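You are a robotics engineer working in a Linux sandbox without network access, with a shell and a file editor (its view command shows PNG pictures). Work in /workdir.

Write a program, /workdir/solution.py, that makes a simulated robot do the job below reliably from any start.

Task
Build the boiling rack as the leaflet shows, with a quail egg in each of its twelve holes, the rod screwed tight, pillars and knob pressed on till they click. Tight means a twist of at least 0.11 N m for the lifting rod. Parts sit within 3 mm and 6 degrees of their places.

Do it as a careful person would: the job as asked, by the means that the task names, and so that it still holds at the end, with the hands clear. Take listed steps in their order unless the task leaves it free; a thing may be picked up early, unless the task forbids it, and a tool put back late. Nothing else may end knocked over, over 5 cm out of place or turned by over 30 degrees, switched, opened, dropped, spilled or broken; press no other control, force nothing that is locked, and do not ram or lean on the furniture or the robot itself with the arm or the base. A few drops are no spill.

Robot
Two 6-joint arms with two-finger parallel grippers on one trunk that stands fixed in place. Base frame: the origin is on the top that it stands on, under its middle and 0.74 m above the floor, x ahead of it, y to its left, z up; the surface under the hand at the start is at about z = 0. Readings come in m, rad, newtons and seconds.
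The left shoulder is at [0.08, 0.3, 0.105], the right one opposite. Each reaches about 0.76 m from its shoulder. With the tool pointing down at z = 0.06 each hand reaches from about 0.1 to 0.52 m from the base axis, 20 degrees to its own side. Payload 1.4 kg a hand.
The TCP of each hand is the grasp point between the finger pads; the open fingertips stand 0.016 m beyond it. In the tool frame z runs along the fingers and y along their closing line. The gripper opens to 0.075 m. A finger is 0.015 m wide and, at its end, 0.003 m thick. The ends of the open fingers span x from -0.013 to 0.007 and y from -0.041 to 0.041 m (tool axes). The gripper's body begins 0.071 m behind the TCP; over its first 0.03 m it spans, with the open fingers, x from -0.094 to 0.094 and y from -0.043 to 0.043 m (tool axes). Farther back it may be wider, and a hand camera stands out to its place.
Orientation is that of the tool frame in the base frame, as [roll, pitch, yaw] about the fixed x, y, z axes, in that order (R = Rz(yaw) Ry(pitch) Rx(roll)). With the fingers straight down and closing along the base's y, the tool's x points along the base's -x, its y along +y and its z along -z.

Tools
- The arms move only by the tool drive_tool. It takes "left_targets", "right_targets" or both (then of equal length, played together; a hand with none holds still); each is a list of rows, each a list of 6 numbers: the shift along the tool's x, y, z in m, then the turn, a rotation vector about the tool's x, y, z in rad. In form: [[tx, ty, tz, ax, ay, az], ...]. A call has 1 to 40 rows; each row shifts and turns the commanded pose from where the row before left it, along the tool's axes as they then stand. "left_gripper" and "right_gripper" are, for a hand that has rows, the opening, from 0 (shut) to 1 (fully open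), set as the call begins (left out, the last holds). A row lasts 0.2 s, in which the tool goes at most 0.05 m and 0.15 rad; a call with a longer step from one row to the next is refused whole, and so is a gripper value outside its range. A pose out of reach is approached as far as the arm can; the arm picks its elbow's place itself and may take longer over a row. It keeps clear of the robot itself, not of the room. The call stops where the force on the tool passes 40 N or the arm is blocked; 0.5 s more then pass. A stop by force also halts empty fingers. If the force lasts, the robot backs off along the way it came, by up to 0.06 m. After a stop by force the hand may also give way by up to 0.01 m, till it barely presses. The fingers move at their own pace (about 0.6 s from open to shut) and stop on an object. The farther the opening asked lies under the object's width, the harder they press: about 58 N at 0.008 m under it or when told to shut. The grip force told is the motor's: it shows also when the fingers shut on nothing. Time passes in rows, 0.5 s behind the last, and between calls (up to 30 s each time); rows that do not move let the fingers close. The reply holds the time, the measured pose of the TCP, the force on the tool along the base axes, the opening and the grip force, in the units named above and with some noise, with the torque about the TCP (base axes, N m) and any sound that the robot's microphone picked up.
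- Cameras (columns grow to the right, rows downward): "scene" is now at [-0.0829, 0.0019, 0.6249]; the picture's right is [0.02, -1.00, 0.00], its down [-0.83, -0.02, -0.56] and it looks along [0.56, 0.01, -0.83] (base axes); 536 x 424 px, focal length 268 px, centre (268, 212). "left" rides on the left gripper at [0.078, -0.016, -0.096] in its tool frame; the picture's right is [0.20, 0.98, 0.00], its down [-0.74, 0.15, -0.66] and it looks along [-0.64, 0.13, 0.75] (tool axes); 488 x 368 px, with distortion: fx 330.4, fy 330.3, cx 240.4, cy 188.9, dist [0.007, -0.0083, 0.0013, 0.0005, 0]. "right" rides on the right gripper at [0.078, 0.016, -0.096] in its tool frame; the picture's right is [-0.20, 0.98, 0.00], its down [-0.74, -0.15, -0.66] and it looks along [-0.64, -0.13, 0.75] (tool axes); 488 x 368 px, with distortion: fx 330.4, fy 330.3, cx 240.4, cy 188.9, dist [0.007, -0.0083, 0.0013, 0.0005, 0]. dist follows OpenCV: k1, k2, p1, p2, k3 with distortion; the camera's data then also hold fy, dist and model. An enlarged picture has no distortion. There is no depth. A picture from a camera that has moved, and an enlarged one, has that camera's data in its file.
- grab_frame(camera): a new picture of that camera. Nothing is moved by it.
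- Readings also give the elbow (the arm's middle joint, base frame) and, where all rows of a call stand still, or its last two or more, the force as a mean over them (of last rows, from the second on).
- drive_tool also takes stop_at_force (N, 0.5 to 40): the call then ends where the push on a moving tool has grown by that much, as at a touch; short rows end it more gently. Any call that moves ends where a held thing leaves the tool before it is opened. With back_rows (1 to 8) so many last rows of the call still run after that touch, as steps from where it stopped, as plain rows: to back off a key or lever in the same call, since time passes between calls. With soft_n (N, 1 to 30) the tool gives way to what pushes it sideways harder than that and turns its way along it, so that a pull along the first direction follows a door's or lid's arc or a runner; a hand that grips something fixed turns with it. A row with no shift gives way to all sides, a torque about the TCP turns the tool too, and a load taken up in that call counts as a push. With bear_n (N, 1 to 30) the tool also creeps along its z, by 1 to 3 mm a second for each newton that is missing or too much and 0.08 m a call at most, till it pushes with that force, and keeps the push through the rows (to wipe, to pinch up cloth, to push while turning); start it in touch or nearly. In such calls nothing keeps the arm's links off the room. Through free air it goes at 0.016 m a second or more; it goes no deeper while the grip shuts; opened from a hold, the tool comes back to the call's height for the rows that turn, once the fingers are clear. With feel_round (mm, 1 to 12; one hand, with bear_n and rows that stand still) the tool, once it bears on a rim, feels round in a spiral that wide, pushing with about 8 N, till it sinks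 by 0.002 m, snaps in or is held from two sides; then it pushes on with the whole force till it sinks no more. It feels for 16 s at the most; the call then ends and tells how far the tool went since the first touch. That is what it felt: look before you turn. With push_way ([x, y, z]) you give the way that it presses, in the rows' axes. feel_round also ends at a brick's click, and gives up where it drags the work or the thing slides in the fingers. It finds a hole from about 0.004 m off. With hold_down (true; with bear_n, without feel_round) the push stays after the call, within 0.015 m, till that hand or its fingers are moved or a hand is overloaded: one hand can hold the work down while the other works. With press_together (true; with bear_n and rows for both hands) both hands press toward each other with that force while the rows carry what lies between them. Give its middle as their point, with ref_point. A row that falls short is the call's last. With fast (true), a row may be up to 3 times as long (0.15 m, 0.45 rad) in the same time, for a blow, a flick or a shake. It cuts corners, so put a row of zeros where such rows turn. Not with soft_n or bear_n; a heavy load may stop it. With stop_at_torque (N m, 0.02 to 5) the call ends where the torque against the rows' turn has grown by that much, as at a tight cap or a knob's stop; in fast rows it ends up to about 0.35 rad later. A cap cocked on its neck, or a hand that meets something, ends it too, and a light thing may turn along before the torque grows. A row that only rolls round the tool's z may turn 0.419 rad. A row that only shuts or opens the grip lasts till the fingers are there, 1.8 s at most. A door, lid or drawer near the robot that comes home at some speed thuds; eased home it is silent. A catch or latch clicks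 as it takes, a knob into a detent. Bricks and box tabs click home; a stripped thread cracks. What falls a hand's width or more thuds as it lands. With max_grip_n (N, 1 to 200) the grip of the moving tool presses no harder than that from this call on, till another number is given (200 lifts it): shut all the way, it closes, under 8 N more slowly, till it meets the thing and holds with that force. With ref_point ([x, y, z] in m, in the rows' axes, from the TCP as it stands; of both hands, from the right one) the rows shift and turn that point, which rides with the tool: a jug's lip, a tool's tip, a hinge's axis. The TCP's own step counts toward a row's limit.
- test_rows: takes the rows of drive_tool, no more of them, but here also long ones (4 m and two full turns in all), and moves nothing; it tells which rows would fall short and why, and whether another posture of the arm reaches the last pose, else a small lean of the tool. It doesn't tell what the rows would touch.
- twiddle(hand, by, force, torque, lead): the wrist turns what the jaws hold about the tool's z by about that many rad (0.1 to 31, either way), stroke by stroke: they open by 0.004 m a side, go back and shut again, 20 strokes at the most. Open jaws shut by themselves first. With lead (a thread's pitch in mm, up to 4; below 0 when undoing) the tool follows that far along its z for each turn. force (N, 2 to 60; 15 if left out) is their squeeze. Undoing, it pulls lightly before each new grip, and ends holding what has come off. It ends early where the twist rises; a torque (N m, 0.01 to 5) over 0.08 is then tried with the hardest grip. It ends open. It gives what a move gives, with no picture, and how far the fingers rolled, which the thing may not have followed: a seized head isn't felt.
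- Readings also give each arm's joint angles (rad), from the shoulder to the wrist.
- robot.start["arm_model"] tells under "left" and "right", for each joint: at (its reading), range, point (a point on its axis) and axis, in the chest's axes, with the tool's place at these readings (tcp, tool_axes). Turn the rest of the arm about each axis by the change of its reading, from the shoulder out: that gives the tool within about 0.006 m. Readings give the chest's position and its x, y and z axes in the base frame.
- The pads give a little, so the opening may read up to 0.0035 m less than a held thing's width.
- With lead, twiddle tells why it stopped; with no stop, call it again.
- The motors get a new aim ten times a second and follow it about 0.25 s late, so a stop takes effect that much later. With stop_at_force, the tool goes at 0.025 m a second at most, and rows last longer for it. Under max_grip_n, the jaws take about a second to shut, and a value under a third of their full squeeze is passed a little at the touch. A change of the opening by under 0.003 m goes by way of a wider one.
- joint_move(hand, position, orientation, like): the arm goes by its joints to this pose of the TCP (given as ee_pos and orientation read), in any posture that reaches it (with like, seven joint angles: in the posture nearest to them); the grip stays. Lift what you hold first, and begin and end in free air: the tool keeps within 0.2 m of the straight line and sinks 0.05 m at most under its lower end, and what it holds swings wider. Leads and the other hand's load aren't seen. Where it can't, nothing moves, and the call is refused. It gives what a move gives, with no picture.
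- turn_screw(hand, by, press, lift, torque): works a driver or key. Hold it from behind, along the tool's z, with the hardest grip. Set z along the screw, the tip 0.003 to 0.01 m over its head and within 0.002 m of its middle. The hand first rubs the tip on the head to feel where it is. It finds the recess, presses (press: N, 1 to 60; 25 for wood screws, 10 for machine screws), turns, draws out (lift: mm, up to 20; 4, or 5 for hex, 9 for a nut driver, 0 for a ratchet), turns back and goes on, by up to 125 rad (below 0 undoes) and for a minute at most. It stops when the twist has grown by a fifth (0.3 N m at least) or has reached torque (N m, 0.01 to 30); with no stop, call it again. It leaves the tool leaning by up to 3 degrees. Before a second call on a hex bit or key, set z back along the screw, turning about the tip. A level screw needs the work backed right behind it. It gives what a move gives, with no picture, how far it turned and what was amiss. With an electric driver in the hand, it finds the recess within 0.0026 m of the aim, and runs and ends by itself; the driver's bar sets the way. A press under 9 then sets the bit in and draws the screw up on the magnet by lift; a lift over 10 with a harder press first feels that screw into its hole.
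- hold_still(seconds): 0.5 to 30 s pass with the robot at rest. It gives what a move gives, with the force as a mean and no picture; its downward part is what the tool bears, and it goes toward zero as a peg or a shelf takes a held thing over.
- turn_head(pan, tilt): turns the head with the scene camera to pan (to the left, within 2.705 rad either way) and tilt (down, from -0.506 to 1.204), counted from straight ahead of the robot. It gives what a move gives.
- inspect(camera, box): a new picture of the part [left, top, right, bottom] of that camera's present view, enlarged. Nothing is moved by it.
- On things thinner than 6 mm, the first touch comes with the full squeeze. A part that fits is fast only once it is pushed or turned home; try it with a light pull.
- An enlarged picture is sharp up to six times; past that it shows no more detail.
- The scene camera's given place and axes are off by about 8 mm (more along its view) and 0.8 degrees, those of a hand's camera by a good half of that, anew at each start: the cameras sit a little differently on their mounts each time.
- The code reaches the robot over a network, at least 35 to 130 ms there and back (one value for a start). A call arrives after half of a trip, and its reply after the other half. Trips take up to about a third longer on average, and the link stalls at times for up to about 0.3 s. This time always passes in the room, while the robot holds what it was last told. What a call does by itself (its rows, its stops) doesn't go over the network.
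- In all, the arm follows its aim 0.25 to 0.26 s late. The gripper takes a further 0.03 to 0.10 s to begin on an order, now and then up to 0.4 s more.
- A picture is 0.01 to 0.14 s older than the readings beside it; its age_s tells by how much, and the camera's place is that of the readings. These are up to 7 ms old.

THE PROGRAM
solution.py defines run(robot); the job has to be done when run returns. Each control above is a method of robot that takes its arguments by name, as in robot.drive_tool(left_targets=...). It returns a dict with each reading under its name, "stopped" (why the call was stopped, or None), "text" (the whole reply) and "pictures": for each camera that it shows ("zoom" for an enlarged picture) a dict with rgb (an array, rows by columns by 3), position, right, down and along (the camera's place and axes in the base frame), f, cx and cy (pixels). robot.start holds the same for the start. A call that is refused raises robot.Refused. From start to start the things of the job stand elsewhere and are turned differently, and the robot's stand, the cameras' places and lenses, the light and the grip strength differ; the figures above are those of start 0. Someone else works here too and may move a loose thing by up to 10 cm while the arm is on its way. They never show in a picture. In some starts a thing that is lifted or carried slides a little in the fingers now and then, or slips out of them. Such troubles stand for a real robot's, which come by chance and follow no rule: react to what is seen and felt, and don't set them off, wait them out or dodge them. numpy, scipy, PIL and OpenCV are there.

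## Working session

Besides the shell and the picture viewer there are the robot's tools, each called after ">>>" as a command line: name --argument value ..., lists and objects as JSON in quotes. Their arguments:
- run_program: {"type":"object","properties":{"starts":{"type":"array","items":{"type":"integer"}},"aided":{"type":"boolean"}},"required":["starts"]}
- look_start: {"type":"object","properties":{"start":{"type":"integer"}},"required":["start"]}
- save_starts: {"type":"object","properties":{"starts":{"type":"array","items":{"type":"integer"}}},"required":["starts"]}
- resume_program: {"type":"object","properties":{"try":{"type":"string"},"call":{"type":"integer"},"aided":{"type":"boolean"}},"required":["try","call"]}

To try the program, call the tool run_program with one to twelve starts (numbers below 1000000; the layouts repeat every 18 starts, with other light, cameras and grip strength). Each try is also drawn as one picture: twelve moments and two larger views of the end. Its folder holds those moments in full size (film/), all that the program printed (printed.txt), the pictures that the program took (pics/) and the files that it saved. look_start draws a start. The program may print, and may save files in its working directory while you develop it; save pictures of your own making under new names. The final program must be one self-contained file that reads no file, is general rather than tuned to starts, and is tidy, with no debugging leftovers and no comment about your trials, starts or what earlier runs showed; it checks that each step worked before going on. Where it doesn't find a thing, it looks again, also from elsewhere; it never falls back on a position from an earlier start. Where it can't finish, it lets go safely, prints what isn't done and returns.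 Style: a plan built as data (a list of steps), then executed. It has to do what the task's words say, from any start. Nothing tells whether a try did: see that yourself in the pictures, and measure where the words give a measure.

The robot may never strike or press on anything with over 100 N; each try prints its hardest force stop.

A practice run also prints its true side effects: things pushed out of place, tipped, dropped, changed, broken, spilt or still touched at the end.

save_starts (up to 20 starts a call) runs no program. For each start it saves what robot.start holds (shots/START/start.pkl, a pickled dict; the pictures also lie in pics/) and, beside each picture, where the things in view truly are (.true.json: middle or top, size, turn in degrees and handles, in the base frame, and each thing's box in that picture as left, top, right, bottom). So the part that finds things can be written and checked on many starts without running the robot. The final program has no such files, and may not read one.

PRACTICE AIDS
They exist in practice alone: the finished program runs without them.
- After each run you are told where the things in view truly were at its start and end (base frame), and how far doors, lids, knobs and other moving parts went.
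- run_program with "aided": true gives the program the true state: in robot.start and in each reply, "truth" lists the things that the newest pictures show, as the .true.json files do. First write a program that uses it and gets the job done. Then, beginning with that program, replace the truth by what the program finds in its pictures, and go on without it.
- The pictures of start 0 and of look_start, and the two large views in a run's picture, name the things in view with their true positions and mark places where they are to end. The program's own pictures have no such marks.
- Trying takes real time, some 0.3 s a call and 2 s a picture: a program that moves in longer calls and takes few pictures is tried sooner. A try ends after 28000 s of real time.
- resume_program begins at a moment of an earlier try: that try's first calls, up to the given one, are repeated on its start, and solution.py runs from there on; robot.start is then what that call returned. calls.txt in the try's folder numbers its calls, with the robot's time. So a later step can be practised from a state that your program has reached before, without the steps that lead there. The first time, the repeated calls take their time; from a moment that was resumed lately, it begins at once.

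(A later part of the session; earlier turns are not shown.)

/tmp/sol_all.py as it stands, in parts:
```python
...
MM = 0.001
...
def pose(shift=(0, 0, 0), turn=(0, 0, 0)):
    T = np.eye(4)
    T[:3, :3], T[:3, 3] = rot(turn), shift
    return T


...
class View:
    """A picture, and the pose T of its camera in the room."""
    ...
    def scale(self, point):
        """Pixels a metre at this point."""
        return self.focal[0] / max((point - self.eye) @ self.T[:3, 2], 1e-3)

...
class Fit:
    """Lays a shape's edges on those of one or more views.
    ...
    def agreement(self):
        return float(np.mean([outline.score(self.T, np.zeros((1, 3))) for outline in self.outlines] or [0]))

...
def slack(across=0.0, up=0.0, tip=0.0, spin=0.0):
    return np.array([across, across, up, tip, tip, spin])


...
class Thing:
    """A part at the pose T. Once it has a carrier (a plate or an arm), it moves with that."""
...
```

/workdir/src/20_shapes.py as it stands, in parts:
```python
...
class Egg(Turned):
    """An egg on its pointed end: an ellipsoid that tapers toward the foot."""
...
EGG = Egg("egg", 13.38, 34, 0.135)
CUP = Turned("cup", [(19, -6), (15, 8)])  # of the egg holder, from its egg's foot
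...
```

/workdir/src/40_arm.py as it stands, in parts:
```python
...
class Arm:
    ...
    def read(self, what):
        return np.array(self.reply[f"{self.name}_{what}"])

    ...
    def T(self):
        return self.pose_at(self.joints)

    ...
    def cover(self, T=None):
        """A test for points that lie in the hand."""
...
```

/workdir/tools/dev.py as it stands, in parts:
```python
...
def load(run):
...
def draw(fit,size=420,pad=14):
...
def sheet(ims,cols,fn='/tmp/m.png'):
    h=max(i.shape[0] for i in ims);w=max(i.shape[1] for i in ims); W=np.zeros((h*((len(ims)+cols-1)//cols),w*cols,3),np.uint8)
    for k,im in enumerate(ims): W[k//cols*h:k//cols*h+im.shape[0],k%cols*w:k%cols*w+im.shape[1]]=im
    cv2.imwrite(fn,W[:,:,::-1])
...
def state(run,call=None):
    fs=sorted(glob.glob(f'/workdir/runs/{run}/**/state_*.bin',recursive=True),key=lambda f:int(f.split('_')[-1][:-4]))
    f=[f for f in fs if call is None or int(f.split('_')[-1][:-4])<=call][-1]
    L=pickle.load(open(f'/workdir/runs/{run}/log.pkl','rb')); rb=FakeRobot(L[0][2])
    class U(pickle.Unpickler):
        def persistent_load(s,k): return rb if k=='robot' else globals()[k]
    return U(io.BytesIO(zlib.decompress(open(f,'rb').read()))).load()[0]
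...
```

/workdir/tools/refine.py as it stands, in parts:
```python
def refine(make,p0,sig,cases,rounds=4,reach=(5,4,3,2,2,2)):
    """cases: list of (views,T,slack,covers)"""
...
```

>>> run_program --starts '[0,2,11,14,16]' --aided true

```text
start 0: the program ran to its end; ended at 217 s after 221 calls; force stops 0; side effects: er egg is still touched; picture: runs/012_start0/film.png
truly, at the start (base frame, m): egg rack base middle [0.277, 0.055, 0.016], turned -95.0 degrees; upper egg tier middle [0.396, 0.265, 0.01], turned 102.0 degrees; fresh quail egg middle [0.164, 0.29, 0.023], turned 133.0 degrees; fresh quail egg middle [0.213, 0.296, 0.023], turned 145.0 degrees; fresh quail egg middle [0.169, 0.24, 0.023], turned 56.0 degrees; fresh quail egg middle [0.219, 0.246, 0.023], turned -171.0 degrees; fresh quail egg middle [0.175, 0.191, 0.023], turned 12.0 degrees; fresh quail egg middle [0.225, 0.196, 0.023], turned -140.0 degrees; fresh quail egg middle [0.138, -0.108, 0.023], turned 4.0 degrees; fresh quail egg middle [0.187, -0.101, 0.023], turned 10.0 degrees; fresh quail egg middle [0.145, -0.157, 0.023], turned 13.0 degrees; fresh quail egg middle [0.194, -0.15, 0.023], turned 119.0 degrees; fresh quail egg middle [0.152, -0.207, 0.023], turned -132.0 degrees; fresh quail egg middle [0.201, -0.2, 0.023], turned 69.0 degrees; rack pillar middle [0.478, 0.031, 0.028], turned 116.0 degrees; rack pillar middle [0.443, -0.104, 0.036], turned -7.0 degrees
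truly, at the end (base frame, m): egg rack base middle [0.277, 0.055, 0.016], turned -95.0 degrees; upper egg tier middle [0.396, 0.265, 0.01], turned 102.0 degrees; fresh quail egg middle [0.163, 0.29, 0.023], turned 83.0 degrees; fresh quail egg middle [0.277, 0.107, 0.046], turned -7.0 degrees; fresh quail egg middle [0.167, 0.24, 0.023], turned 8.0 degrees; fresh quail egg middle [0.217, 0.245, 0.023], turned 174.0 degrees; fresh quail egg middle [0.173, 0.191, 0.023], turned -114.0 degrees; fresh quail egg middle [0.222, 0.196, 0.023], turned 106.0 degrees; fresh quail egg middle [0.136, -0.109, 0.023], turned -11.0 degrees; fresh quail egg middle [0.186, -0.103, 0.023], turned -11.0 degrees; fresh quail egg middle [0.316, 0.028, 0.024], turned -80.0 degrees; fresh quail egg middle [0.192, -0.152, 0.023], turned 180.0 degrees; fresh quail egg middle [0.273, 0.007, 0.024], turned -140.0 degrees; fresh quail egg middle [0.233, 0.035, 0.024], turned -26.0 degrees; rack pillar middle [0.478, 0.031, 0.028], turned 116.0 degrees; rack pillar middle [0.443, -0.104, 0.036], turned -7.0 degrees

start 2: the program ran to its end; ended at 321 s after 351 calls; force stops 0; side effects: er egg is still touched; picture: runs/012_start2/film.png
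truly, at the start (base frame, m): egg rack base middle [0.359, 0.04, 0.016], turned -83.0 degrees; upper egg tier middle [0.434, 0.254, 0.01], turned -76.0 degrees; fresh quail egg middle [0.233, 0.329, 0.023], turned 128.0 degrees; fresh quail egg middle [0.283, 0.33, 0.023], turned 140.0 degrees; fresh quail egg middle [0.234, 0.279, 0.023], turned 50.0 degrees; fresh quail egg middle [0.284, 0.279, 0.023], turned -176.0 degrees; fresh quail egg middle [0.235, 0.229, 0.023], turned 6.0 degrees; fresh quail egg middle [0.285, 0.229, 0.023], turned -146.0 degrees; fresh quail egg middle [0.157, -0.117, 0.023], turned 10.0 degrees; fresh quail egg middle [0.205, -0.105, 0.023], turned 16.0 degrees; fresh quail egg middle [0.169, -0.166, 0.023], turned 19.0 degrees; fresh quail egg middle [0.218, -0.153, 0.023], turned 125.0 degrees; fresh quail egg middle [0.182, -0.214, 0.023], turned -126.0 degrees; fresh quail egg middle [0.23, -0.202, 0.023], turned 75.0 degrees; rack pillar middle [0.221, 0.002, 0.028], turned -28.0 degrees; rack pillar middle [0.19, -0.047, 0.028], turned -133.0 degrees
truly, at the end (base frame, m): egg rack base middle [0.358, 0.04, 0.016], turned -83.0 degrees; upper egg tier middle [0.434, 0.254, 0.01], turned -76.0 degrees; fresh quail egg middle [0.396, 0.069, 0.024], turned -66.0 degrees; fresh quail egg middle [0.352, 0.087, 0.024], turned 83.0 degrees; fresh quail egg middle [0.233, 0.276, 0.048], turned -5.0 degrees; fresh quail egg middle [0.402, 0.021, 0.024], turned 30.0 degrees; fresh quail egg middle [0.234, 0.227, 0.023], turned -124.0 degrees; fresh quail egg middle [0.284, 0.228, 0.023], turned 170.0 degrees; fresh quail egg middle [0.155, -0.116, 0.023], turned -36.0 degrees; fresh quail egg middle [0.203, -0.104, 0.023], turned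 5.0 degrees; fresh quail egg middle [0.314, 0.058, 0.024], turned 179.0 degrees; fresh quail egg middle [0.216, -0.153, 0.023], turned 158.0 degrees; fresh quail egg middle [0.321, 0.011, 0.024], turned -158.0 degrees; fresh quail egg middle [0.364, -0.008, 0.024], turned 105.0 degrees; rack pillar middle [0.221, 0.002, 0.028], turned -28.0 degrees; rack pillar middle [0.19, -0.047, 0.028], turned -133.0 degrees

start 11: the program ran to its end; ended at 232 s after 276 calls; force stops 0; side effects: er egg is still touched; picture: runs/012_start11/film.png
truly, at the start (base frame, m): egg rack base middle [0.384, -0.046, 0.016], turned -153.0 degrees; upper egg tier middle [0.452, 0.178, 0.01], turned -86.0 degrees; fresh quail egg middle [0.15, 0.157, 0.023], turned 105.0 degrees; fresh quail egg middle [0.197, 0.138, 0.023], turned 117.0 degrees; fresh quail egg middle [0.131, 0.111, 0.023], turned 27.0 degrees; fresh quail egg middle [0.178, 0.092, 0.023], turned 161.0 degrees; fresh quail egg middle [0.112, 0.064, 0.023], turned -17.0 degrees; fresh quail egg middle [0.159, 0.046, 0.023], turned -169.0 degrees; fresh quail egg middle [0.155, -0.107, 0.023], turned 11.0 degrees; fresh quail egg middle [0.203, -0.094, 0.023], turned 17.0 degrees; fresh quail egg middle [0.168, -0.155, 0.023], turned 20.0 degrees; fresh quail egg middle [0.216, -0.143, 0.023], turned 125.0 degrees; fresh quail egg middle [0.181, -0.204, 0.023], turned -125.0 degrees; fresh quail egg middle [0.229, -0.191, 0.023], turned 76.0 degrees; rack pillar middle [0.491, -0.219, 0.028], turned -40.0 degrees; rack pillar middle [0.522, -0.004, 0.028], turned -146.0 degrees
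truly, at the end (base frame, m): egg rack base middle [0.384, -0.046, 0.016], turned -153.0 degrees; upper egg tier middle [0.452, 0.178, 0.01], turned -86.0 degrees; fresh quail egg middle [0.386, 0.001, 0.034], turned -60.0 degrees; fresh quail egg middle [0.196, 0.138, 0.023], turned 106.0 degrees; fresh quail egg middle [0.131, 0.111, 0.023], turned 27.0 degrees; fresh quail egg middle [0.177, 0.092, 0.023], turned 153.0 degrees; fresh quail egg middle [0.112, 0.064, 0.023], turned 38.0 degrees; fresh quail egg middle [0.159, 0.046, 0.023], turned 167.0 degrees; fresh quail egg middle [0.154, -0.107, 0.023], turned 11.0 degrees; fresh quail egg middle [0.202, -0.095, 0.023], turned 13.0 degrees; fresh quail egg middle [0.344, -0.019, 0.024], turned -25.0 degrees; fresh quail egg middle [0.215, -0.144, 0.023], turned 143.0 degrees; fresh quail egg middle [0.342, -0.068, 0.024], turned -159.0 degrees; fresh quail egg middle [0.381, -0.094, 0.024], turned 118.0 degrees; rack pillar middle [0.491, -0.219, 0.028], turned -40.0 degrees; rack pillar middle [0.522, -0.04, 0.028], turned 144.0 degrees

start 14: the program ran to its end; ended at 370 s after 396 calls; force stops 0; side effects: er egg is still touched; picture: runs/012_start14/film.png
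truly, at the start (base frame, m): egg rack base middle [0.421, 0.041, 0.016], turned -92.0 degrees; upper egg tier middle [0.444, 0.223, 0.01], turned -94.0 degrees; fresh quail egg middle [0.173, 0.215, 0.023], turned 106.0 degrees; fresh quail egg middle [0.22, 0.197, 0.023], turned 118.0 degrees; fresh quail egg middle [0.155, 0.168, 0.023], turned 29.0 degrees; fresh quail egg middle [0.202, 0.15, 0.023], turned 162.0 degrees; fresh quail egg middle [0.138, 0.121, 0.023], turned -15.0 degrees; fresh quail egg middle [0.184, 0.103, 0.023], turned -167.0 degrees; fresh quail egg middle [0.242, -0.111, 0.023], turned -1.0 degrees; fresh quail egg middle [0.292, -0.108, 0.023], turned 5.0 degrees; fresh quail egg middle [0.245, -0.161, 0.023], turned 9.0 degrees; fresh quail egg middle [0.296, -0.158, 0.023], turned 114.0 degrees; fresh quail egg middle [0.249, -0.211, 0.023], turned -136.0 degrees; fresh quail egg middle [0.298, -0.208, 0.023], turned 65.0 degrees; rack pillar middle [0.237, -0.053, 0.028], turned -25.0 degrees; rack pillar middle [0.154, -0.1, 0.028], turned 125.0 degrees
truly, at the end (base frame, m): egg rack base middle [0.419, 0.042, 0.016], turned -91.0 degrees; upper egg tier middle [0.444, 0.223, 0.01], turned -94.0 degrees; fresh quail egg middle [0.421, 0.09, 0.024], turned 153.0 degrees; fresh quail egg middle [0.461, 0.066, 0.024], turned 30.0 degrees; fresh quail egg middle [0.461, 0.018, 0.024], turned 149.0 degrees; fresh quail egg middle [0.203, 0.15, 0.048], turned 0.0 degrees; fresh quail egg middle [0.137, 0.121, 0.023], turned 124.0 degrees; fresh quail egg middle [0.184, 0.103, 0.023], turned 119.0 degrees; fresh quail egg middle [0.241, -0.111, 0.023], turned -1.0 degrees; fresh quail egg middle [0.291, -0.108, 0.023], turned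 -7.0 degrees; fresh quail egg middle [0.378, 0.067, 0.024], turned -98.0 degrees; fresh quail egg middle [0.294, -0.158, 0.023], turned 141.0 degrees; fresh quail egg middle [0.378, 0.019, 0.024], turned -175.0 degrees; fresh quail egg middle [0.419, -0.006, 0.024], turned 94.0 degrees; rack pillar middle [0.237, -0.053, 0.028], turned -25.0 degrees; rack pillar middle [0.154, -0.1, 0.028], turned 125.0 degrees

start 16: the program ran to its end; ended at 318 s after 335 calls; force stops 0; side effects: er egg is still touched; picture: runs/012_start16/film.png
truly, at the start (base frame, m): egg rack base middle [0.17, 0.012, 0.016], turned -90.0 degrees; upper egg tier middle [0.434, 0.306, 0.01], turned -96.0 degrees; fresh quail egg middle [0.248, 0.265, 0.023], turned 113.0 degrees; fresh quail egg middle [0.296, 0.253, 0.023], turned 125.0 degrees; fresh quail egg middle [0.236, 0.216, 0.023], turned 35.0 degrees; fresh quail egg middle [0.284, 0.204, 0.023], turned 169.0 degrees; fresh quail egg middle [0.224, 0.168, 0.023], turned -9.0 degrees; fresh quail egg middle [0.272, 0.156, 0.023], turned -160.0 degrees; fresh quail egg middle [0.303, -0.163, 0.023], turned -2.0 degrees; fresh quail egg middle [0.353, -0.161, 0.023], turned 4.0 degrees; fresh quail egg middle [0.304, -0.213, 0.023], turned 7.0 degrees; fresh quail egg middle [0.355, -0.211, 0.023], turned 112.0 degrees; fresh quail egg middle [0.306, -0.263, 0.023], turned -138.0 degrees; fresh quail egg middle [0.356, -0.261, 0.023], turned 63.0 degrees; rack pillar middle [0.191, -0.107, 0.028], turned 55.0 degrees; rack pillar middle [0.373, -0.017, 0.028], turned 24.0 degrees
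truly, at the end (base frame, m): egg rack base middle [0.17, 0.012, 0.016], turned -90.0 degrees; upper egg tier middle [0.434, 0.306, 0.01], turned -96.0 degrees; fresh quail egg middle [0.17, 0.061, 0.024], turned -39.0 degrees; fresh quail egg middle [0.128, 0.036, 0.024], turned 7.0 degrees; fresh quail egg middle [0.128, -0.012, 0.024], turned -83.0 degrees; fresh quail egg middle [0.282, 0.204, 0.044], turned 145.0 degrees; fresh quail egg middle [0.222, 0.167, 0.023], turned 103.0 degrees; fresh quail egg middle [0.271, 0.156, 0.023], turned 134.0 degrees; fresh quail egg middle [0.302, -0.162, 0.023], turned -16.0 degrees; fresh quail egg middle [0.352, -0.161, 0.023], turned -23.0 degrees; fresh quail egg middle [0.211, 0.037, 0.024], turned 0.0 degrees; fresh quail egg middle [0.353, -0.211, 0.023], turned 60.0 degrees; fresh quail egg middle [0.17, -0.035, 0.024], turned -88.0 degrees; fresh quail egg middle [0.211, -0.011, 0.024], turned -54.0 degrees; rack pillar middle [0.191, -0.107, 0.028], turned 55.0 degrees; rack pillar middle [0.373, -0.017, 0.028], turned 24.0 degrees
```

```bash
cd /workdir && for s in 0 2 11 14 16; do echo == $s; grep -h "VARIANT\|TRUTH fresh\|SEAT\|SQUEEZE\|drive_tool\]\|Trouble\|Error\|^real" runs/012_start$s/printed.txt | sed 's/TRUTH fresh quail egg//; s/yaw.*tilt/tilt/' | cut -c1-130 | tr '\n' '|' | sed 's/VARIANT/\nV/g; s/  */ /g'; echo; done
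```

```text
== 0
 121: [0.151, -0.209, 0.049] tilt 90 [0.031, 0.066] LEAN 2| 130: 
V 0| 132: [0.271, 0.006, 0.026] tilt 90 [0.009, 0.043] LEAN 0| 133: SEAT [ 0.24 -0.05 0.14]| 138: [0.273, 0.007, 0.024] tilt 88 [0.006, 0.042] LEAN 3| 147: [0.199, -0.202, 0.046] tilt 91 [0.028, 0.063] LEAN 1| 162: 
V 1| 165: [0.234, 0.034, 0.025] tilt 92 [0.008, 0.043] LEAN 2| 166: SEAT [0.97 0.25 0. ]| 171: [0.233, 0.035, 0.024] tilt 86 [0.005, 0.043] LEAN 6| 184: [0.142, -0.158, 0.047] tilt 92 [0.029, 0.064] LEAN 2| 197: 
V 2| 200: [0.316, 0.028, 0.024] tilt 91 [0.007, 0.041] LEAN 1| 201: SEAT [ 1.21 0.86 -1.77]| 206: [0.316, 0.028, 0.024] tilt 91 [0.007, 0.041] LEAN 1| [217 drive_tool] stopped in row 4 (left hand): the held thing left the tool; the commanded pose is now the measured one| 218: [0.212, 0.295, 0.023] tilt 89 [0.005, 0.041] LEAN 3| raise Trouble(f"the {self.name} hand can't reach along its way")|<run_path>.Trouble: the left hand can't reach along its way|real 418 cpu 43 calls 221|
== 2
 119: [0.181, -0.215, 0.046] tilt 90 [0.029, 0.063] LEAN 0| 150: 
V 0| 152: [0.32, 0.011, 0.028] tilt 90 [0.011, 0.045] LEAN 0| 153: SEAT [0.23 0.55 2.19]| 158: [0.321, 0.011, 0.024] tilt 88 [0.004, 0.044] LEAN 13| 175: [0.228, -0.203, 0.048] tilt 92 [0.03, 0.066] LEAN 3| 182: 
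V 1| 185: [0.363, -0.006, 0.026] tilt 92 [0.009, 0.044] LEAN 2| 186: SEAT [0.03 0.38 0.24]| 191: [0.365, -0.008, 0.024] tilt 85 [0.005, 0.043] LEAN 6| 210: [0.167, -0.167, 0.046] tilt 85 [0.027, 0.064] LEAN 5| 217: 
V 2| 220: [0.315, 0.059, 0.025] tilt 84 [0.006, 0.043] LEAN 6| 221: SEAT [ 0.54 1.91 -1.3 ]| 226: [0.315, 0.059, 0.024] tilt 84 [0.005, 0.043] LEAN 7| 234: [0.282, 0.329, 0.045] tilt 90 [0.027, 0.062] LEAN 2| 255: 
V 0| 257: [0.352, 0.087, 0.028] tilt 91 [0.01, 0.046] LEAN 3| 258: SEAT [ 0.14 -0.68 2.06]| 263: [0.353, 0.087, 0.024] tilt 87 [0.005, 0.043] LEAN 7| 274: [0.232, 0.328, 0.046] tilt 91 [0.029, 0.063] LEAN 1| 287: 
V 1| 290: [0.397, 0.068, 0.025] tilt 90 [0.008, 0.042] LEAN 0| 291: SEAT [ 1.96 -0.5 -1.14]| 296: [0.396, 0.069, 0.024] tilt 89 [0.006, 0.042] LEAN 3| 307: [0.282, 0.279, 0.046] tilt 89 [0.029, 0.063] LEAN 1| 320: 
V 2| 323: [0.403, 0.022, 0.025] tilt 90 [0.008, 0.042] LEAN 0| 324: SEAT [-0.27 -0.72 -0.95]| 329: [0.402, 0.021, 0.024] tilt 88 [0.006, 0.041] LEAN 2| 343: SQUEEZE 8 26.1 5.0 []| 344: SQUEEZE 11 25.9 8.7 []| 345: SQUEEZE 14 25.9 14.6 []| 346: SQUEEZE 18 25.9 14.5 []| 347: SQUEEZE 22 25.8 19.5 []| 348: SQUEEZE 26 25.3 24.8 []| 349: SQUEEZE 30 25.3 29.6 []| 350: SQUEEZE 40 25.2 39.9 []| 351: SQUEEZE 58 25.2 49.3 []|real 661 cpu 47 calls 351|
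== 11
 113: [0.179, -0.205, 0.047] tilt 91 [0.03, 0.064] LEAN 1| 132: 
V 0| 134: [0.34, -0.068, 0.027] tilt 91 [0.01, 0.045] LEAN 1| 135: SEAT [ 0.59 -0.51 1.35]| 140: [0.342, -0.068, 0.024] tilt 86 [0.004, 0.043] LEAN 8| 147: [0.226, -0.193, 0.046] tilt 91 [0.029, 0.064] LEAN 1| 162: 
V 1| 165: [0.381, -0.093, 0.025] tilt 92 [0.007, 0.043] LEAN 3| 166: SEAT [ 1.06 0.48 -1.2 ]| 171: [0.381, -0.094, 0.024] tilt 88 [0.005, 0.043] LEAN 7| 182: [0.165, -0.157, 0.047] tilt 91 [0.029, 0.064] LEAN 1| 201: 
V 2| 204: [0.344, -0.02, 0.024] tilt 90 [0.007, 0.042] LEAN 2| 205: SEAT [ 1.3 1.08 -2.05]| 210: [0.344, -0.019, 0.024] tilt 90 [0.007, 0.041] LEAN 0| 224: [0.149, 0.157, 0.047] tilt 90 [0.03, 0.064] LEAN 0| raise Trouble(f"the {arm.load.shape.name} can't be lined up")|<run_path>.Trouble: the egg can't be lined up|real 491 cpu 44 calls 276|
== 14
 117: [0.247, -0.212, 0.047] tilt 90 [0.03, 0.064] LEAN 0| 154: 
V 0| 156: [0.377, 0.018, 0.027] tilt 90 [0.01, 0.043] LEAN 0| 157: SEAT [-0.49 0.09 0.9 ]| 162: [0.379, 0.019, 0.024] tilt 104 [0.004, 0.044] LEAN 14| 175: [0.296, -0.208, 0.044] tilt 90 [0.027, 0.062] LEAN 2| 206: 
V 1| 209: [0.418, -0.007, 0.025] tilt 95 [0.006, 0.043] LEAN 5| 210: SEAT [ 1.47 0.1 -1.9 ]| 215: [0.419, -0.007, 0.024] tilt 92 [0.005, 0.043] LEAN 7| 236: [0.242, -0.161, 0.046] tilt 91 [0.028, 0.063] LEAN 1| 247: 
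V 2| 250: [0.379, 0.066, 0.026] tilt 91 [0.008, 0.043] LEAN 1| 251: SEAT [ 0.6 0.07 -0.03]| 256: [0.38, 0.067, 0.024] tilt 90 [0.007, 0.041] LEAN 0| 270: [0.171, 0.215, 0.047] tilt 90 [0.03, 0.064] LEAN 0| 287: 
V 0| 289: [0.42, 0.091, 0.028] tilt 89 [0.01, 0.046] LEAN 3| 290: SEAT [-0.07 -0.03 3.14]| 295: [0.421, 0.09, 0.024] tilt 91 [0.006, 0.042] LEAN 3| 325: [0.217, 0.199, 0.047] tilt 91 [0.029, 0.064] LEAN 1| 340: 
V 1| 343: [0.461, 0.066, 0.025] tilt 85 [0.006, 0.043] LEAN 5| 344: SEAT [-4.08 0.88 2.48]| 349: [0.461, 0.066, 0.024] tilt 87 [0.006, 0.042] LEAN 3| 362: [0.154, 0.169, 0.046] tilt 90 [0.029, 0.063] LEAN 0| 367: 
V 2| 370: [0.461, 0.018, 0.024] tilt 90 [0.007, 0.041] LEAN 0| 371: SEAT [ 1.02 0.31 -0.71]| 376: [0.461, 0.018, 0.024] tilt 90 [0.007, 0.041] LEAN 0| 388: SQUEEZE 8 26.3 6.3 []| 389: SQUEEZE 11 26.2 10.1 []| 390: SQUEEZE 14 26.2 10.2 []| 391: SQUEEZE 18 25.9 15.9 []| 392: SQUEEZE 22 25.8 21.1 []| 393: SQUEEZE 26 25.7 26.9 []| 394: SQUEEZE 30 25.7 27.0 []| 395: SQUEEZE 40 25.6 32.8 []| 396: SQUEEZE 58 25.6 52.9 []|real 766 cpu 57 calls 396|
== 16
 117: [0.303, -0.263, 0.044] tilt 91 [0.027, 0.061] LEAN 1| 142: 
V 0| 144: [0.169, -0.037, 0.026] tilt 90 [0.009, 0.043] LEAN 0| 145: SEAT [-0.17 -0.3 0.88]| 150: [0.17, -0.035, 0.024] tilt 93 [0.005, 0.042] LEAN 5| 167: [0.353, -0.261, 0.045] tilt 91 [0.028, 0.062] LEAN 1| 184: 
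V 1| 187: [0.211, -0.011, 0.025] tilt 92 [0.008, 0.043] LEAN 2| 188: SEAT [ 0.92 1.41 -0.32]| 193: [0.211, -0.011, 0.024] tilt 87 [0.005, 0.043] LEAN 7| 210: [0.303, -0.212, 0.045] tilt 91 [0.028, 0.063] LEAN 1| 219: 
V 2| 222: [0.211, 0.036, 0.024] tilt 92 [0.007, 0.042] LEAN 2| 223: SEAT [ 0.58 1.44 -1.93]| 228: [0.211, 0.037, 0.024] tilt 91 [0.007, 0.041] LEAN 1| 240: [0.245, 0.265, 0.047] tilt 90 [0.03, 0.064] LEAN 0| 251: 
V 0| 253: [0.169, 0.061, 0.026] tilt 90 [0.009, 0.043] LEAN 0| 254: SEAT [0.05 0.17 1.2 ]| 259: [0.17, 0.06, 0.024] tilt 87 [0.006, 0.042] LEAN 3| 270: [0.295, 0.252, 0.048] tilt 90 [0.031, 0.065] LEAN 0| 279: 
V 1| 282: [0.128, 0.037, 0.024] tilt 89 [0.007, 0.042] LEAN 1| 283: SEAT [ 0.79 -1.12 -1.58]| 288: [0.128, 0.036, 0.024] tilt 89 [0.006, 0.042] LEAN 3| 297: [0.233, 0.216, 0.047] tilt 90 [0.03, 0.064] LEAN 0| 304: 
V 2| 307: [0.128, -0.012, 0.024] tilt 92 [0.006, 0.042] LEAN 3| 308: SEAT [-0. -1.92 -1.72]| 313: [0.128, -0.012, 0.024] tilt 92 [0.006, 0.042] LEAN 3| 327: SQUEEZE 8 26.4 6.2 []| 328: SQUEEZE 11 26.1 10.3 []| 329: SQUEEZE 14 26.1 9.8 []| 330: SQUEEZE 18 25.7 15.4 []| 331: SQUEEZE 22 25.6 21.0 []| 332: SQUEEZE 26 25.8 26.7 []| 333: SQUEEZE 30 25.8 26.5 []| 334: SQUEEZE 40 25.7 31.6 []| 335: SQUEEZE 58 25.5 52.5 []|real 645 cpu 47 calls 335|
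```

```bash
cd /workdir && sed -n '/ 206: plan/,/Traceback/p' runs/012_start0/printed.txt | cut -c1-200; echo; sed -n '/ 210: plan/,/Traceback/p' runs/012_start11/printed.txt | cut -c1-200 | head -40; grep "plan\|travel" runs/012_start11/printed.txt | cut -c1-150
```

```text
  206: plan egg [0.21 0.29 0.01] 1.262 left [  0.  45. 315.] 1
  209: see egg share 0.615 88 off [-0.97  0.59  5.35  0.01 -0.01 -0.01]
  211: see egg share 0.515 87 off [-0.96  1.32  4.89  0.   -0.   -0.27]
  211: pick error [0.32 1.54 2.25]
  213: see egg share 0.58 98 off [-0.96  0.28  5.37 -0.   -0.   -0.3 ]
  213: pick error [-0.62 -0.6  -1.06]
  215: see egg share 0.467 79 off [-0.73  0.55  5.17 -0.01  0.01 -0.58]
  215: pick error [0.41 0.17 0.14]
  216: gripped 29.8 6.7
   [217 drive_tool] stopped in row 4 (left hand): the held thing left the tool; the commanded pose is now the measured one
  218: load egg share 0.393 53 moved [-0.92  1.29  4.07  0.   -0.    0.08] pinch [-0.2   1.5  14.08]
  218: TRUTH fresh quail egg [0.212, 0.295, 0.023] yaw 76.0 tilt 89 [0.005, 0.041] LEAN 3
  220: load egg share 0.326 46 moved [ 2.59 -1.82 -3.82  0.01  0.01  1.04] pinch [ 2.36  0.03 10.25]
  221: line up [-11.84  12.68 -42.26] tilt [43.43 37.37 -0.  ]
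Traceback (most recent call last):

  210: plan egg [0.15 0.16 0.02] 1.551 left [  0. 255.  15.] 0
  211: travel left option 16 cost 2.035
  213: see egg share 0.832 114 off [ 0.6  -3.94  1.6  -0.06 -0.03 -0.01]
  215: see egg share 0.888 150 off [ 0.1  -4.47  1.13 -0.18 -0.05 -0.02]
  215: pick error [-1.49 -0.51  0.25]
  217: see egg share 0.864 146 off [ 0.08 -4.39  1.7  -0.33 -0.05 -0.04]
  217: pick error [-0.56 -0.65 -1.52]
  219: see egg share 0.84 142 off [ 0.1  -4.41  1.52 -0.47 -0.07 -0.06]
  219: pick error [-1.65  0.5  -1.08]
  221: see egg share 0.87 147 off [ 0.15 -4.53  1.7  -0.59 -0.08 -0.08]
  221: pick error [-0.75  0.25  0.35]
  222: gripped 26.2 6.1
  224: load egg share 0.877 128 moved [-0.03 -0.54 -0.33  0.02 -0.01  0.06] pinch [-0.67 -0.28  9.81]
  224: TRUTH fresh quail egg [0.149, 0.157, 0.047] yaw 119.0 tilt 90 [0.03, 0.064] LEAN 0
  226: load egg share 0.664 97 moved [-0.66  0.06  1.16 -0.03 -0.01 -0.08] pinch [-1.32 -0.23 10.97]
  227: line up [  0.92   0.71 -24.74] tilt [-0.02  1.67  0.  ]
  229: line up [ -0.84   1.19 -10.01] tilt [ 0.43  0.98 -0.  ]
  231: line up [-1.12  1.21 -9.73] tilt [ 0.51  1.08 -0.  ]
  233: line up [-1.11  1.17 -9.64] tilt [ 0.55  1.04 -0.  ]
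  235: line up [-0.8   0.91 -8.85] tilt [ 0.42  0.96 -0.  ]
  237: line up [-0.78  0.88 -8.78] tilt [ 0.39  1.   -0.  ]
  239: line up [-0.74  0.88 -8.75] tilt [ 0.4   0.97 -0.  ]
  241: line up [-0.84  1.24 -7.68] tilt [ 0.56  0.82 -0.  ]
  243: line up [-0.57  1.11 -6.59] tilt [ 0.48  0.73 -0.  ]
  245: line up [-0.52  1.05 -6.6 ] tilt [ 0.39  0.74 -0.  ]
  247: line up [-0.56  1.01 -6.52] tilt [ 0.41  0.76 -0.  ]
  249: line up [-0.56  1.   -6.53] tilt [ 0.41  0.72 -0.  ]
  251: line up [-0.6   0.99 -6.46] tilt [ 0.41  0.76 -0.  ]
  253: line up [-0.13  0.65 -6.63] tilt [ 0.27  0.62 -0.  ]
  255: line up [-0.16  0.65 -6.57] tilt [ 0.27  0.68 -0.  ]
  257: line up [-0.23  0.65 -6.58] tilt [ 0.28  0.65 -0.  ]
  259: line up [-0.19  0.67 -6.66] tilt [ 0.21  0.62 -0.  ]
  261: line up [-0.31  0.62 -6.49] tilt [ 0.35  0.63 -0.  ]
  263: line up [-0.3   0.64 -6.59] tilt [ 0.3   0.63 -0.  ]
  265: line up [-0.33  0.61 -6.54] tilt [ 0.32  0.63 -0.  ]
  267: line up [-0.37  0.61 -6.49] tilt [ 0.34  0.64 -0.  ]
  269: line up [-0.36  0.58 -6.47] tilt [ 0.32  0.66 -0.  ]
  271: line up [-0.35  0.59 -6.47] tilt [ 0.35  0.58 -0.  ]
  273: line up [-0.35  0.58 -6.46] tilt [ 0.29  0.64 -0.  ]
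  275: line up [-0.37  0.57 -6.39] tilt [ 0.32  0.62 -0.  ]
  104: plan egg [ 0.18 -0.2   0.02] 1.285 right [ 0. 90. 15.] 2
  104: travel right option 16 cost 2.778
  140: plan egg [ 0.23 -0.19  0.02] 1.219 right [ 0. 15. 15.] 2
  171: plan egg [ 0.17 -0.15  0.02] 1.329 right [ 0. 90. 45.] 1
  210: plan egg [0.15 0.16 0.02] 1.551 left [  0. 255.  15.] 0
  211: travel left option 16 cost 2.035
```

View /workdir/runs/012_start11/film.png

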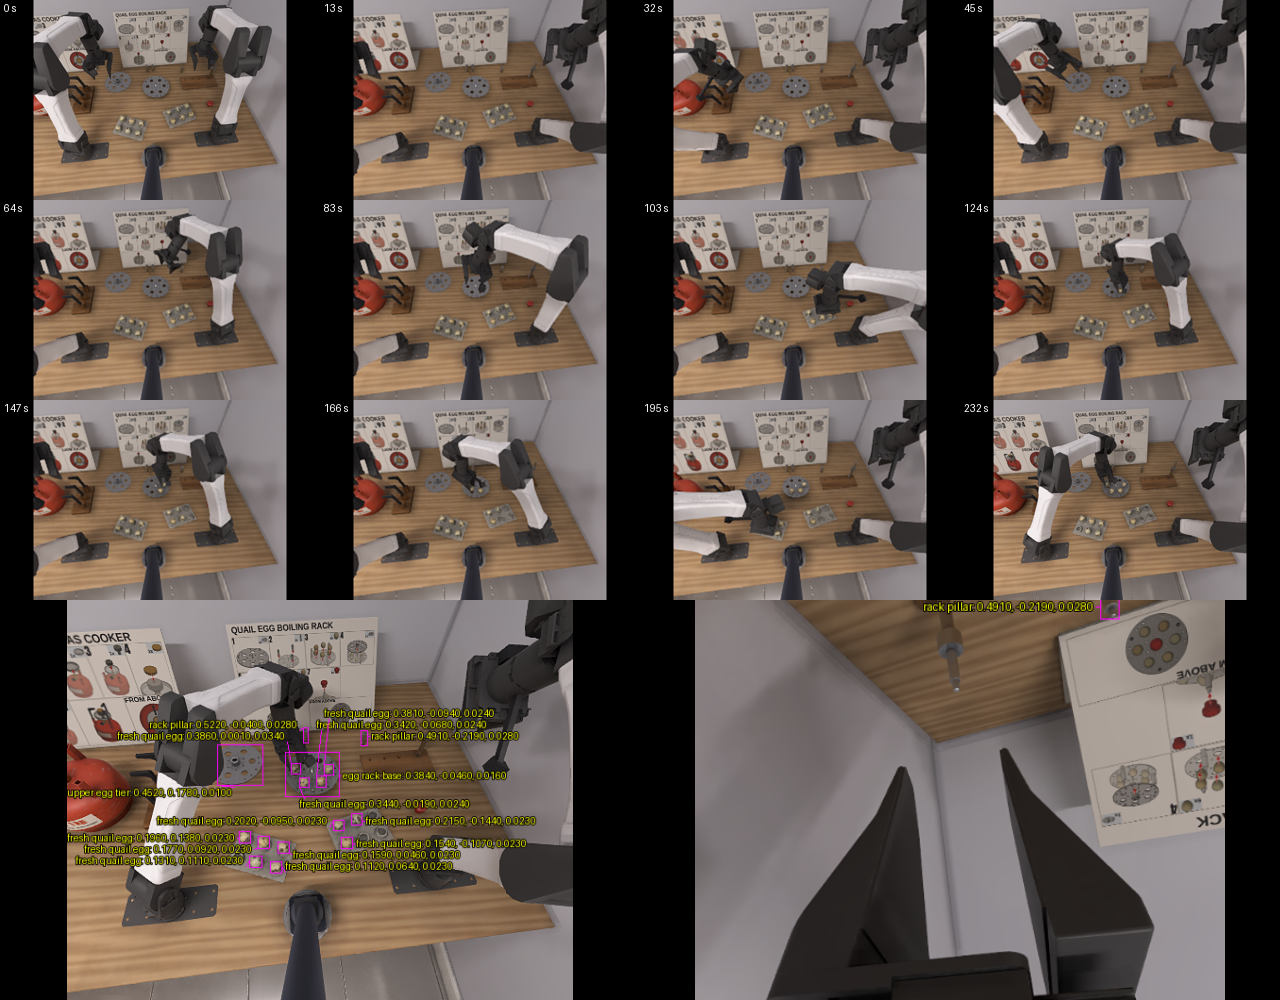

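```bash
cd /workdir && grep "candidate egg" runs/012_start0/printed.txt | cut -c1-150; cat > /tmp/a.py <<'E'
import pickle,json,glob,numpy as np
L=pickle.load(open('/workdir/runs/012_start11/log.pkl','rb'))
last=None
for i,(n,k,r) in enumerate(L):
    if 'left_ee_pos' in r: pos=(r['t'],r['left_ee_pos'],r['right_ee_pos'])
    for t in r.get('truth') or []:
        if 'pillar' in t['name'] and abs(t['centre'][0]-0.522)<0.02:
            if t['centre']!=last: print('prev seen',globals().get('seen')); print(i,n,t['centre'],t['yaw'],pos)
            last=t['centre']; seen=(i,pos)
for s in range(18):
    th={}
    for f in glob.glob(f'/workdir/shots/{s}/pics/*.true.json'):
        for t in json.load(open(f))['things']: th[(t['name'],tuple(t['centre']))]=t
    eggs=[t for t in th.values() if 'fresh' in t['name']]
    print(s,len(eggs),{(t['tilt'],t['centre'][2]) for t in eggs},[(t['name'][-6:],t['centre'][:2],t['tilt']) for t in th.values() if any(w in t['name'] for w in('pillar','rod','knob','base','tier'))])
E
python3 /tmp/a.py
```

```text
  28: candidate egg [ 136.41 -166.13    6.  ] score 0.593 share 0.69 49 agree 0.559
  29: candidate egg [ 129.2  -116.21    6.  ] score 0.589 share 0.792 57 agree 0.522
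  30: candidate egg [ 186.18 -158.96    6.  ] score 0.57 share 0.809 55 agree 0.597
  31: candidate egg [162.05 232.33   6.  ] score 0.559 share 0.729 51 agree 0.553
  32: candidate egg [167.69 182.57   6.  ] score 0.526 share 0.768 53 agree 0.535
  33: candidate egg [ 179.03 -109.46    6.  ] score 0.523 share 0.739 51 agree 0.507
  34: candidate egg [217.38 188.22   6.  ] score 0.506 share 0.758 50 agree 0.481
  35: candidate egg [156.68 281.76   6.  ] score 0.481 share 0.522 36 agree 0.415
  36: candidate egg [ 143.29 -215.26    6.  ] score 0.48 share 0.803 57 agree 0.496
  37: candidate egg [ 192.5  -208.62    6.  ] score 0.459 share 0.754 52 agree 0.48
  38: candidate egg [202.82 285.68   6.  ] score 0.404 share 0.426 26 agree 0.268
  39: candidate egg [212.23 240.01   6.  ] score 0.37 share 0.439 29 agree 0.263
  40: candidate egg [216.34 653.19   6.  ] score 0.367 share 0.354 17 agree 0.167
  41: candidate egg [222.26 303.38  13.5 ] score 0.455 share 0.667 44 agree 0.446
  42: candidate egg [210.99 269.76  13.5 ] score 0.424 share 0.567 38 agree 0.251
  43: candidate egg [188.26 295.08  13.5 ] score 0.415 share 0.588 40 agree 0.309
  44: candidate egg [203.93 228.04  13.5 ] score 0.414 share 0.761 51 agree 0.393
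  45: candidate egg [233.32 239.19  13.5 ] score 0.33 share 0.492 32 agree 0.223
  46: candidate egg [211.99 670.88  13.5 ] score 0.316 share 0.313 21 agree 0.138
prev seen None
0 start [0.522, -0.004, 0.028] -146.0 (0.0, [0.3876, 0.2212, 0.1256], [0.3969, -0.296, 0.1208])
0 12 {(90, 0.023)} [('k base', [0.277, 0.055], 0), ('g tier', [0.396, 0.265], 0), ('pillar', [0.478, 0.031], 0), ('pillar', [0.443, -0.104], 0)]
1 12 {(90, 0.023)} [('k base', [0.355, -0.04], 0), ('g tier', [0.433, 0.179], 0), ('pillar', [0.19, -0.015], 0), ('pillar', [0.452, -0.121], 90)]
2 12 {(90, 0.023)} [('k base', [0.359, 0.04], 0), ('g tier', [0.434, 0.254], 0), ('pillar', [0.221, 0.002], 0), ('pillar', [0.19, -0.047], 0)]
3 12 {(90, 0.023)} [('k base', [0.273, -0.07], 0), ('g tier', [0.443, 0.14], 0), ('pillar', [0.119, -0.189], 0), ('pillar', [0.634, -0.324], 0)]
4 12 {(90, 0.023)} [('k base', [0.347, -0.042], 0), ('g tier', [0.445, 0.193], 0), ('pillar', [0.237, -0.104], 0), ('pillar', [0.346, -0.337], 0)]
5 12 {(90, 0.023)} [('k base', [0.345, -0.244], 0), ('g tier', [0.433, -0.02], 0), ('pillar', [0.444, -0.533], 0), ('pillar', [0.299, -0.385], 0)]
6 12 {(90, 0.023)} [('k base', [0.269, 0.027], 0), ('g tier', [0.45, 0.285], 0), ('pillar', [0.472, 0.108], 0), ('pillar', [0.363, -0.31], 0)]
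7 12 {(90, 0.023)} [('k base', [0.238, -0.058], 0), ('g tier', [0.435, 0.196], 0), ('pillar', [0.383, -0.134], 0), ('pillar', [0.362, -0.334], 0)]
8 12 {(90, 0.023)} [('k base', [0.216, 0.052], 0), ('g tier', [0.439, 0.266], 0), ('pillar', [0.528, 0.154], 0), ('pillar', [0.522, -0.154], 0)]
9 12 {(90, 0.023)} [('k base', [0.226, -0.072], 0), ('g tier', [0.446, 0.139], 0), ('pillar', [0.508, -0.091], 0), ('pillar', [0.393, -0.05], 0)]
10 12 {(90, 0.023)} [('k base', [0.253, 0.033], 0), ('g tier', [0.441, 0.299], 0), ('pillar', [0.512, -0.227], 0), ('pillar', [0.483, 0.04], 0)]
11 12 {(90, 0.023)} [('k base', [0.384, -0.046], 0), ('g tier', [0.452, 0.178], 0), ('pillar', [0.491, -0.219], 0), ('pillar', [0.522, -0.004], 0)]
12 12 {(90, 0.023)} [('k base', [0.376, 0.047], 0), ('g tier', [0.443, 0.297], 0), ('pillar', [0.28, -0.109], 0), ('pillar', [0.237, -0.03], 0)]
13 12 {(90, 0.023)} [('k base', [0.353, -0.061], 0), ('g tier', [0.445, 0.189], 0), ('pillar', [0.325, 0.077], 0), ('pillar', [0.227, -0.003], 0)]
14 12 {(90, 0.023)} [('k base', [0.421, 0.041], 0), ('g tier', [0.444, 0.223], 0), ('pillar', [0.237, -0.053], 0), ('pillar', [0.154, -0.1], 0)]
15 12 {(90, 0.023)} [('k base', [0.302, 0.068], 0), ('g tier', [0.431, 0.295], 0), ('pillar', [0.461, -0.063], 0), ('pillar', [0.517, -0.211], 0)]
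16 12 {(90, 0.023)} [('k base', [0.17, 0.012], 0), ('g tier', [0.434, 0.306], 0), ('pillar', [0.191, -0.107], 0), ('pillar', [0.373, -0.017], 0)]
17 12 {(90, 0.023)} [('k base', [0.339, -0.051], 0), ('g tier', [0.425, 0.152], 0), ('pillar', [0.359, -0.414], 0), ('pillar', [0.359, -0.292], 0)]
```

```bash
cd /workdir && cat > /tmp/a.py <<'E'
exec(open('/workdir/tools/dev.py').read())
L=pickle.load(open('/workdir/runs/012_start11/log.pkl','rb'))
print([(i,t['centre']) for i,(n,k,r) in enumerate(L) for t in r.get('truth') or [] if 'pillar' in t['name'] and abs(t['centre'][0]-0.522)<0.02][-4:])
L,P=load('012_start0'); room=state('012_start0',115); P={p['call']:p for p in P}
ims=[]
for c,xy in ((35,(156.7,281.8)),(38,(202.8,285.7)),(39,(212.2,240.0)),(30,(186.2,-159))):
    v=View(P[c],room.wide.T); T=pose([xy[0]*MM,xy[1]*MM,0.006])
    f=Fit([v],EGG,T,slack(5*MM),[Thing(CUP,T).cover()]); ims+=draw(f,380,60); print(f.share,v.scale(T[:3,3]))
sheet(ims,4)
E
python3 /tmp/a.py; ls runs/012_start11 runs/012_start11/film
```

```text
[(273, [0.522, -0.004, 0.028]), (274, [0.522, -0.004, 0.028]), (275, [0.522, -0.004, 0.028]), (276, [0.522, -0.004, 0.028])]
0.5362318840579711 2457.104693924109
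0.47540983606557374 2369.210714419641
0.4696969696969697 2353.5436010778726
0.8088235294117647 2423.4512467616996
runs/012_start11:
calls.txt
film
film.png
log.pkl
pics
printed.txt
solution.py
state_104.bin
state_140.bin
state_171.bin
state_210.bin

runs/012_start11/film:
00_0s.png
01_13s.png
02_32s.png
03_45s.png
04_64s.png
05_83s.png
06_103s.png
07_124s.png
08_147s.png
09_166s.png
10_195s.png
11_232s.png
```

View /tmp/m.png

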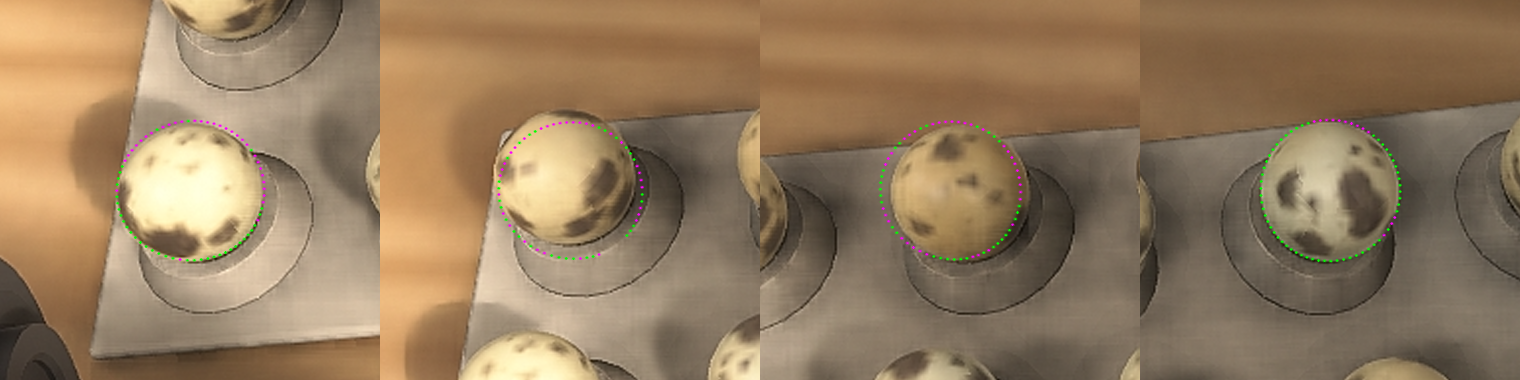

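```bash
cd /workdir && cat > /tmp/a.py <<'E'
exec(open('/workdir/tools/dev.py').read()); exec(open('/workdir/tools/refine.py').read())
import re
ims=[]
for s in (0,2,11,14,16):
    L,P=load(f'012_start{s}'); room=state(f'012_start{s}',115); P={p['call']:p for p in P}
    cases=[];rs=[]
    for l in open(f'/workdir/runs/012_start{s}/printed.txt'):
        m=re.match(r'\s*(\d+): candidate egg \[(.*?)\].*share (\S+)',l)
        if m and float(m[3])>0.5:
            p=np.array(m[2].split(),float)*MM
            if p[2]>0.01: continue
            v=View(P[int(m[1])],room.wide.T); T=pose(p); cov=[Thing(CUP,T).cover()]
            cases.append(([v],T,slack(5*MM,1e-5,1e-5),cov))
            sc=[(Fit([v],Egg('e',13.38*k,34*k,0.135),T,slack(5*MM),cov,0.8*MM).agreement(),k) for k in np.arange(0.92,1.04,0.01)]
            rs.append(round(max(sc)[1],2))
    print(s,[float(r) for r in rs])
    E,Ts=refine(lambda p:Egg('e',*p),[13.2,34,.135],np.array([.5,1,.05]),cases,3,(2,2,2))
E
python3 /tmp/a.py
```

```text
0 [0.99, 0.99, 0.99, 0.99, 0.99, 0.99, 0.99, 0.98, 0.99, 0.99]
[13.243 33.035  0.152] med 0.114
[13.246 32.971  0.153] med 0.109
[13.231 33.018  0.159] med 0.111
2 [0.98, 0.99, 0.99, 0.99, 0.98, 0.99, 0.98, 0.99, 0.98, 0.99, 0.99, 0.99]
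[13.3   32.707  0.123] med 0.145
[13.32  32.599  0.116] med 0.132
[13.294 32.706  0.13 ] med 0.137
11 [0.99, 1.0, 0.99, 0.99, 0.99, 0.98, 0.99, 0.99, 0.99, 0.99, 0.99, 1.0]
[13.277 32.969  0.136] med 0.124
[13.277 32.936  0.137] med 0.118
[13.278 32.934  0.137] med 0.117
14 [0.99, 0.98, 0.99, 0.98, 1.0, 0.98, 0.99, 0.99, 0.99, 0.98, 0.98, 0.98]
[13.307 32.888  0.114] med 0.104
[13.314 32.83   0.113] med 0.097
[13.317 32.81   0.113] med 0.096
16 [1.01, 0.99, 0.97, 0.97, 0.99, 0.98, 0.99, 1.01, 1.0, 1.0, 0.96, 1.0]
[13.204 33.314  0.163] med 0.179
[13.231 32.964  0.155] med 0.158
[13.246 32.824  0.149] med 0.154
```

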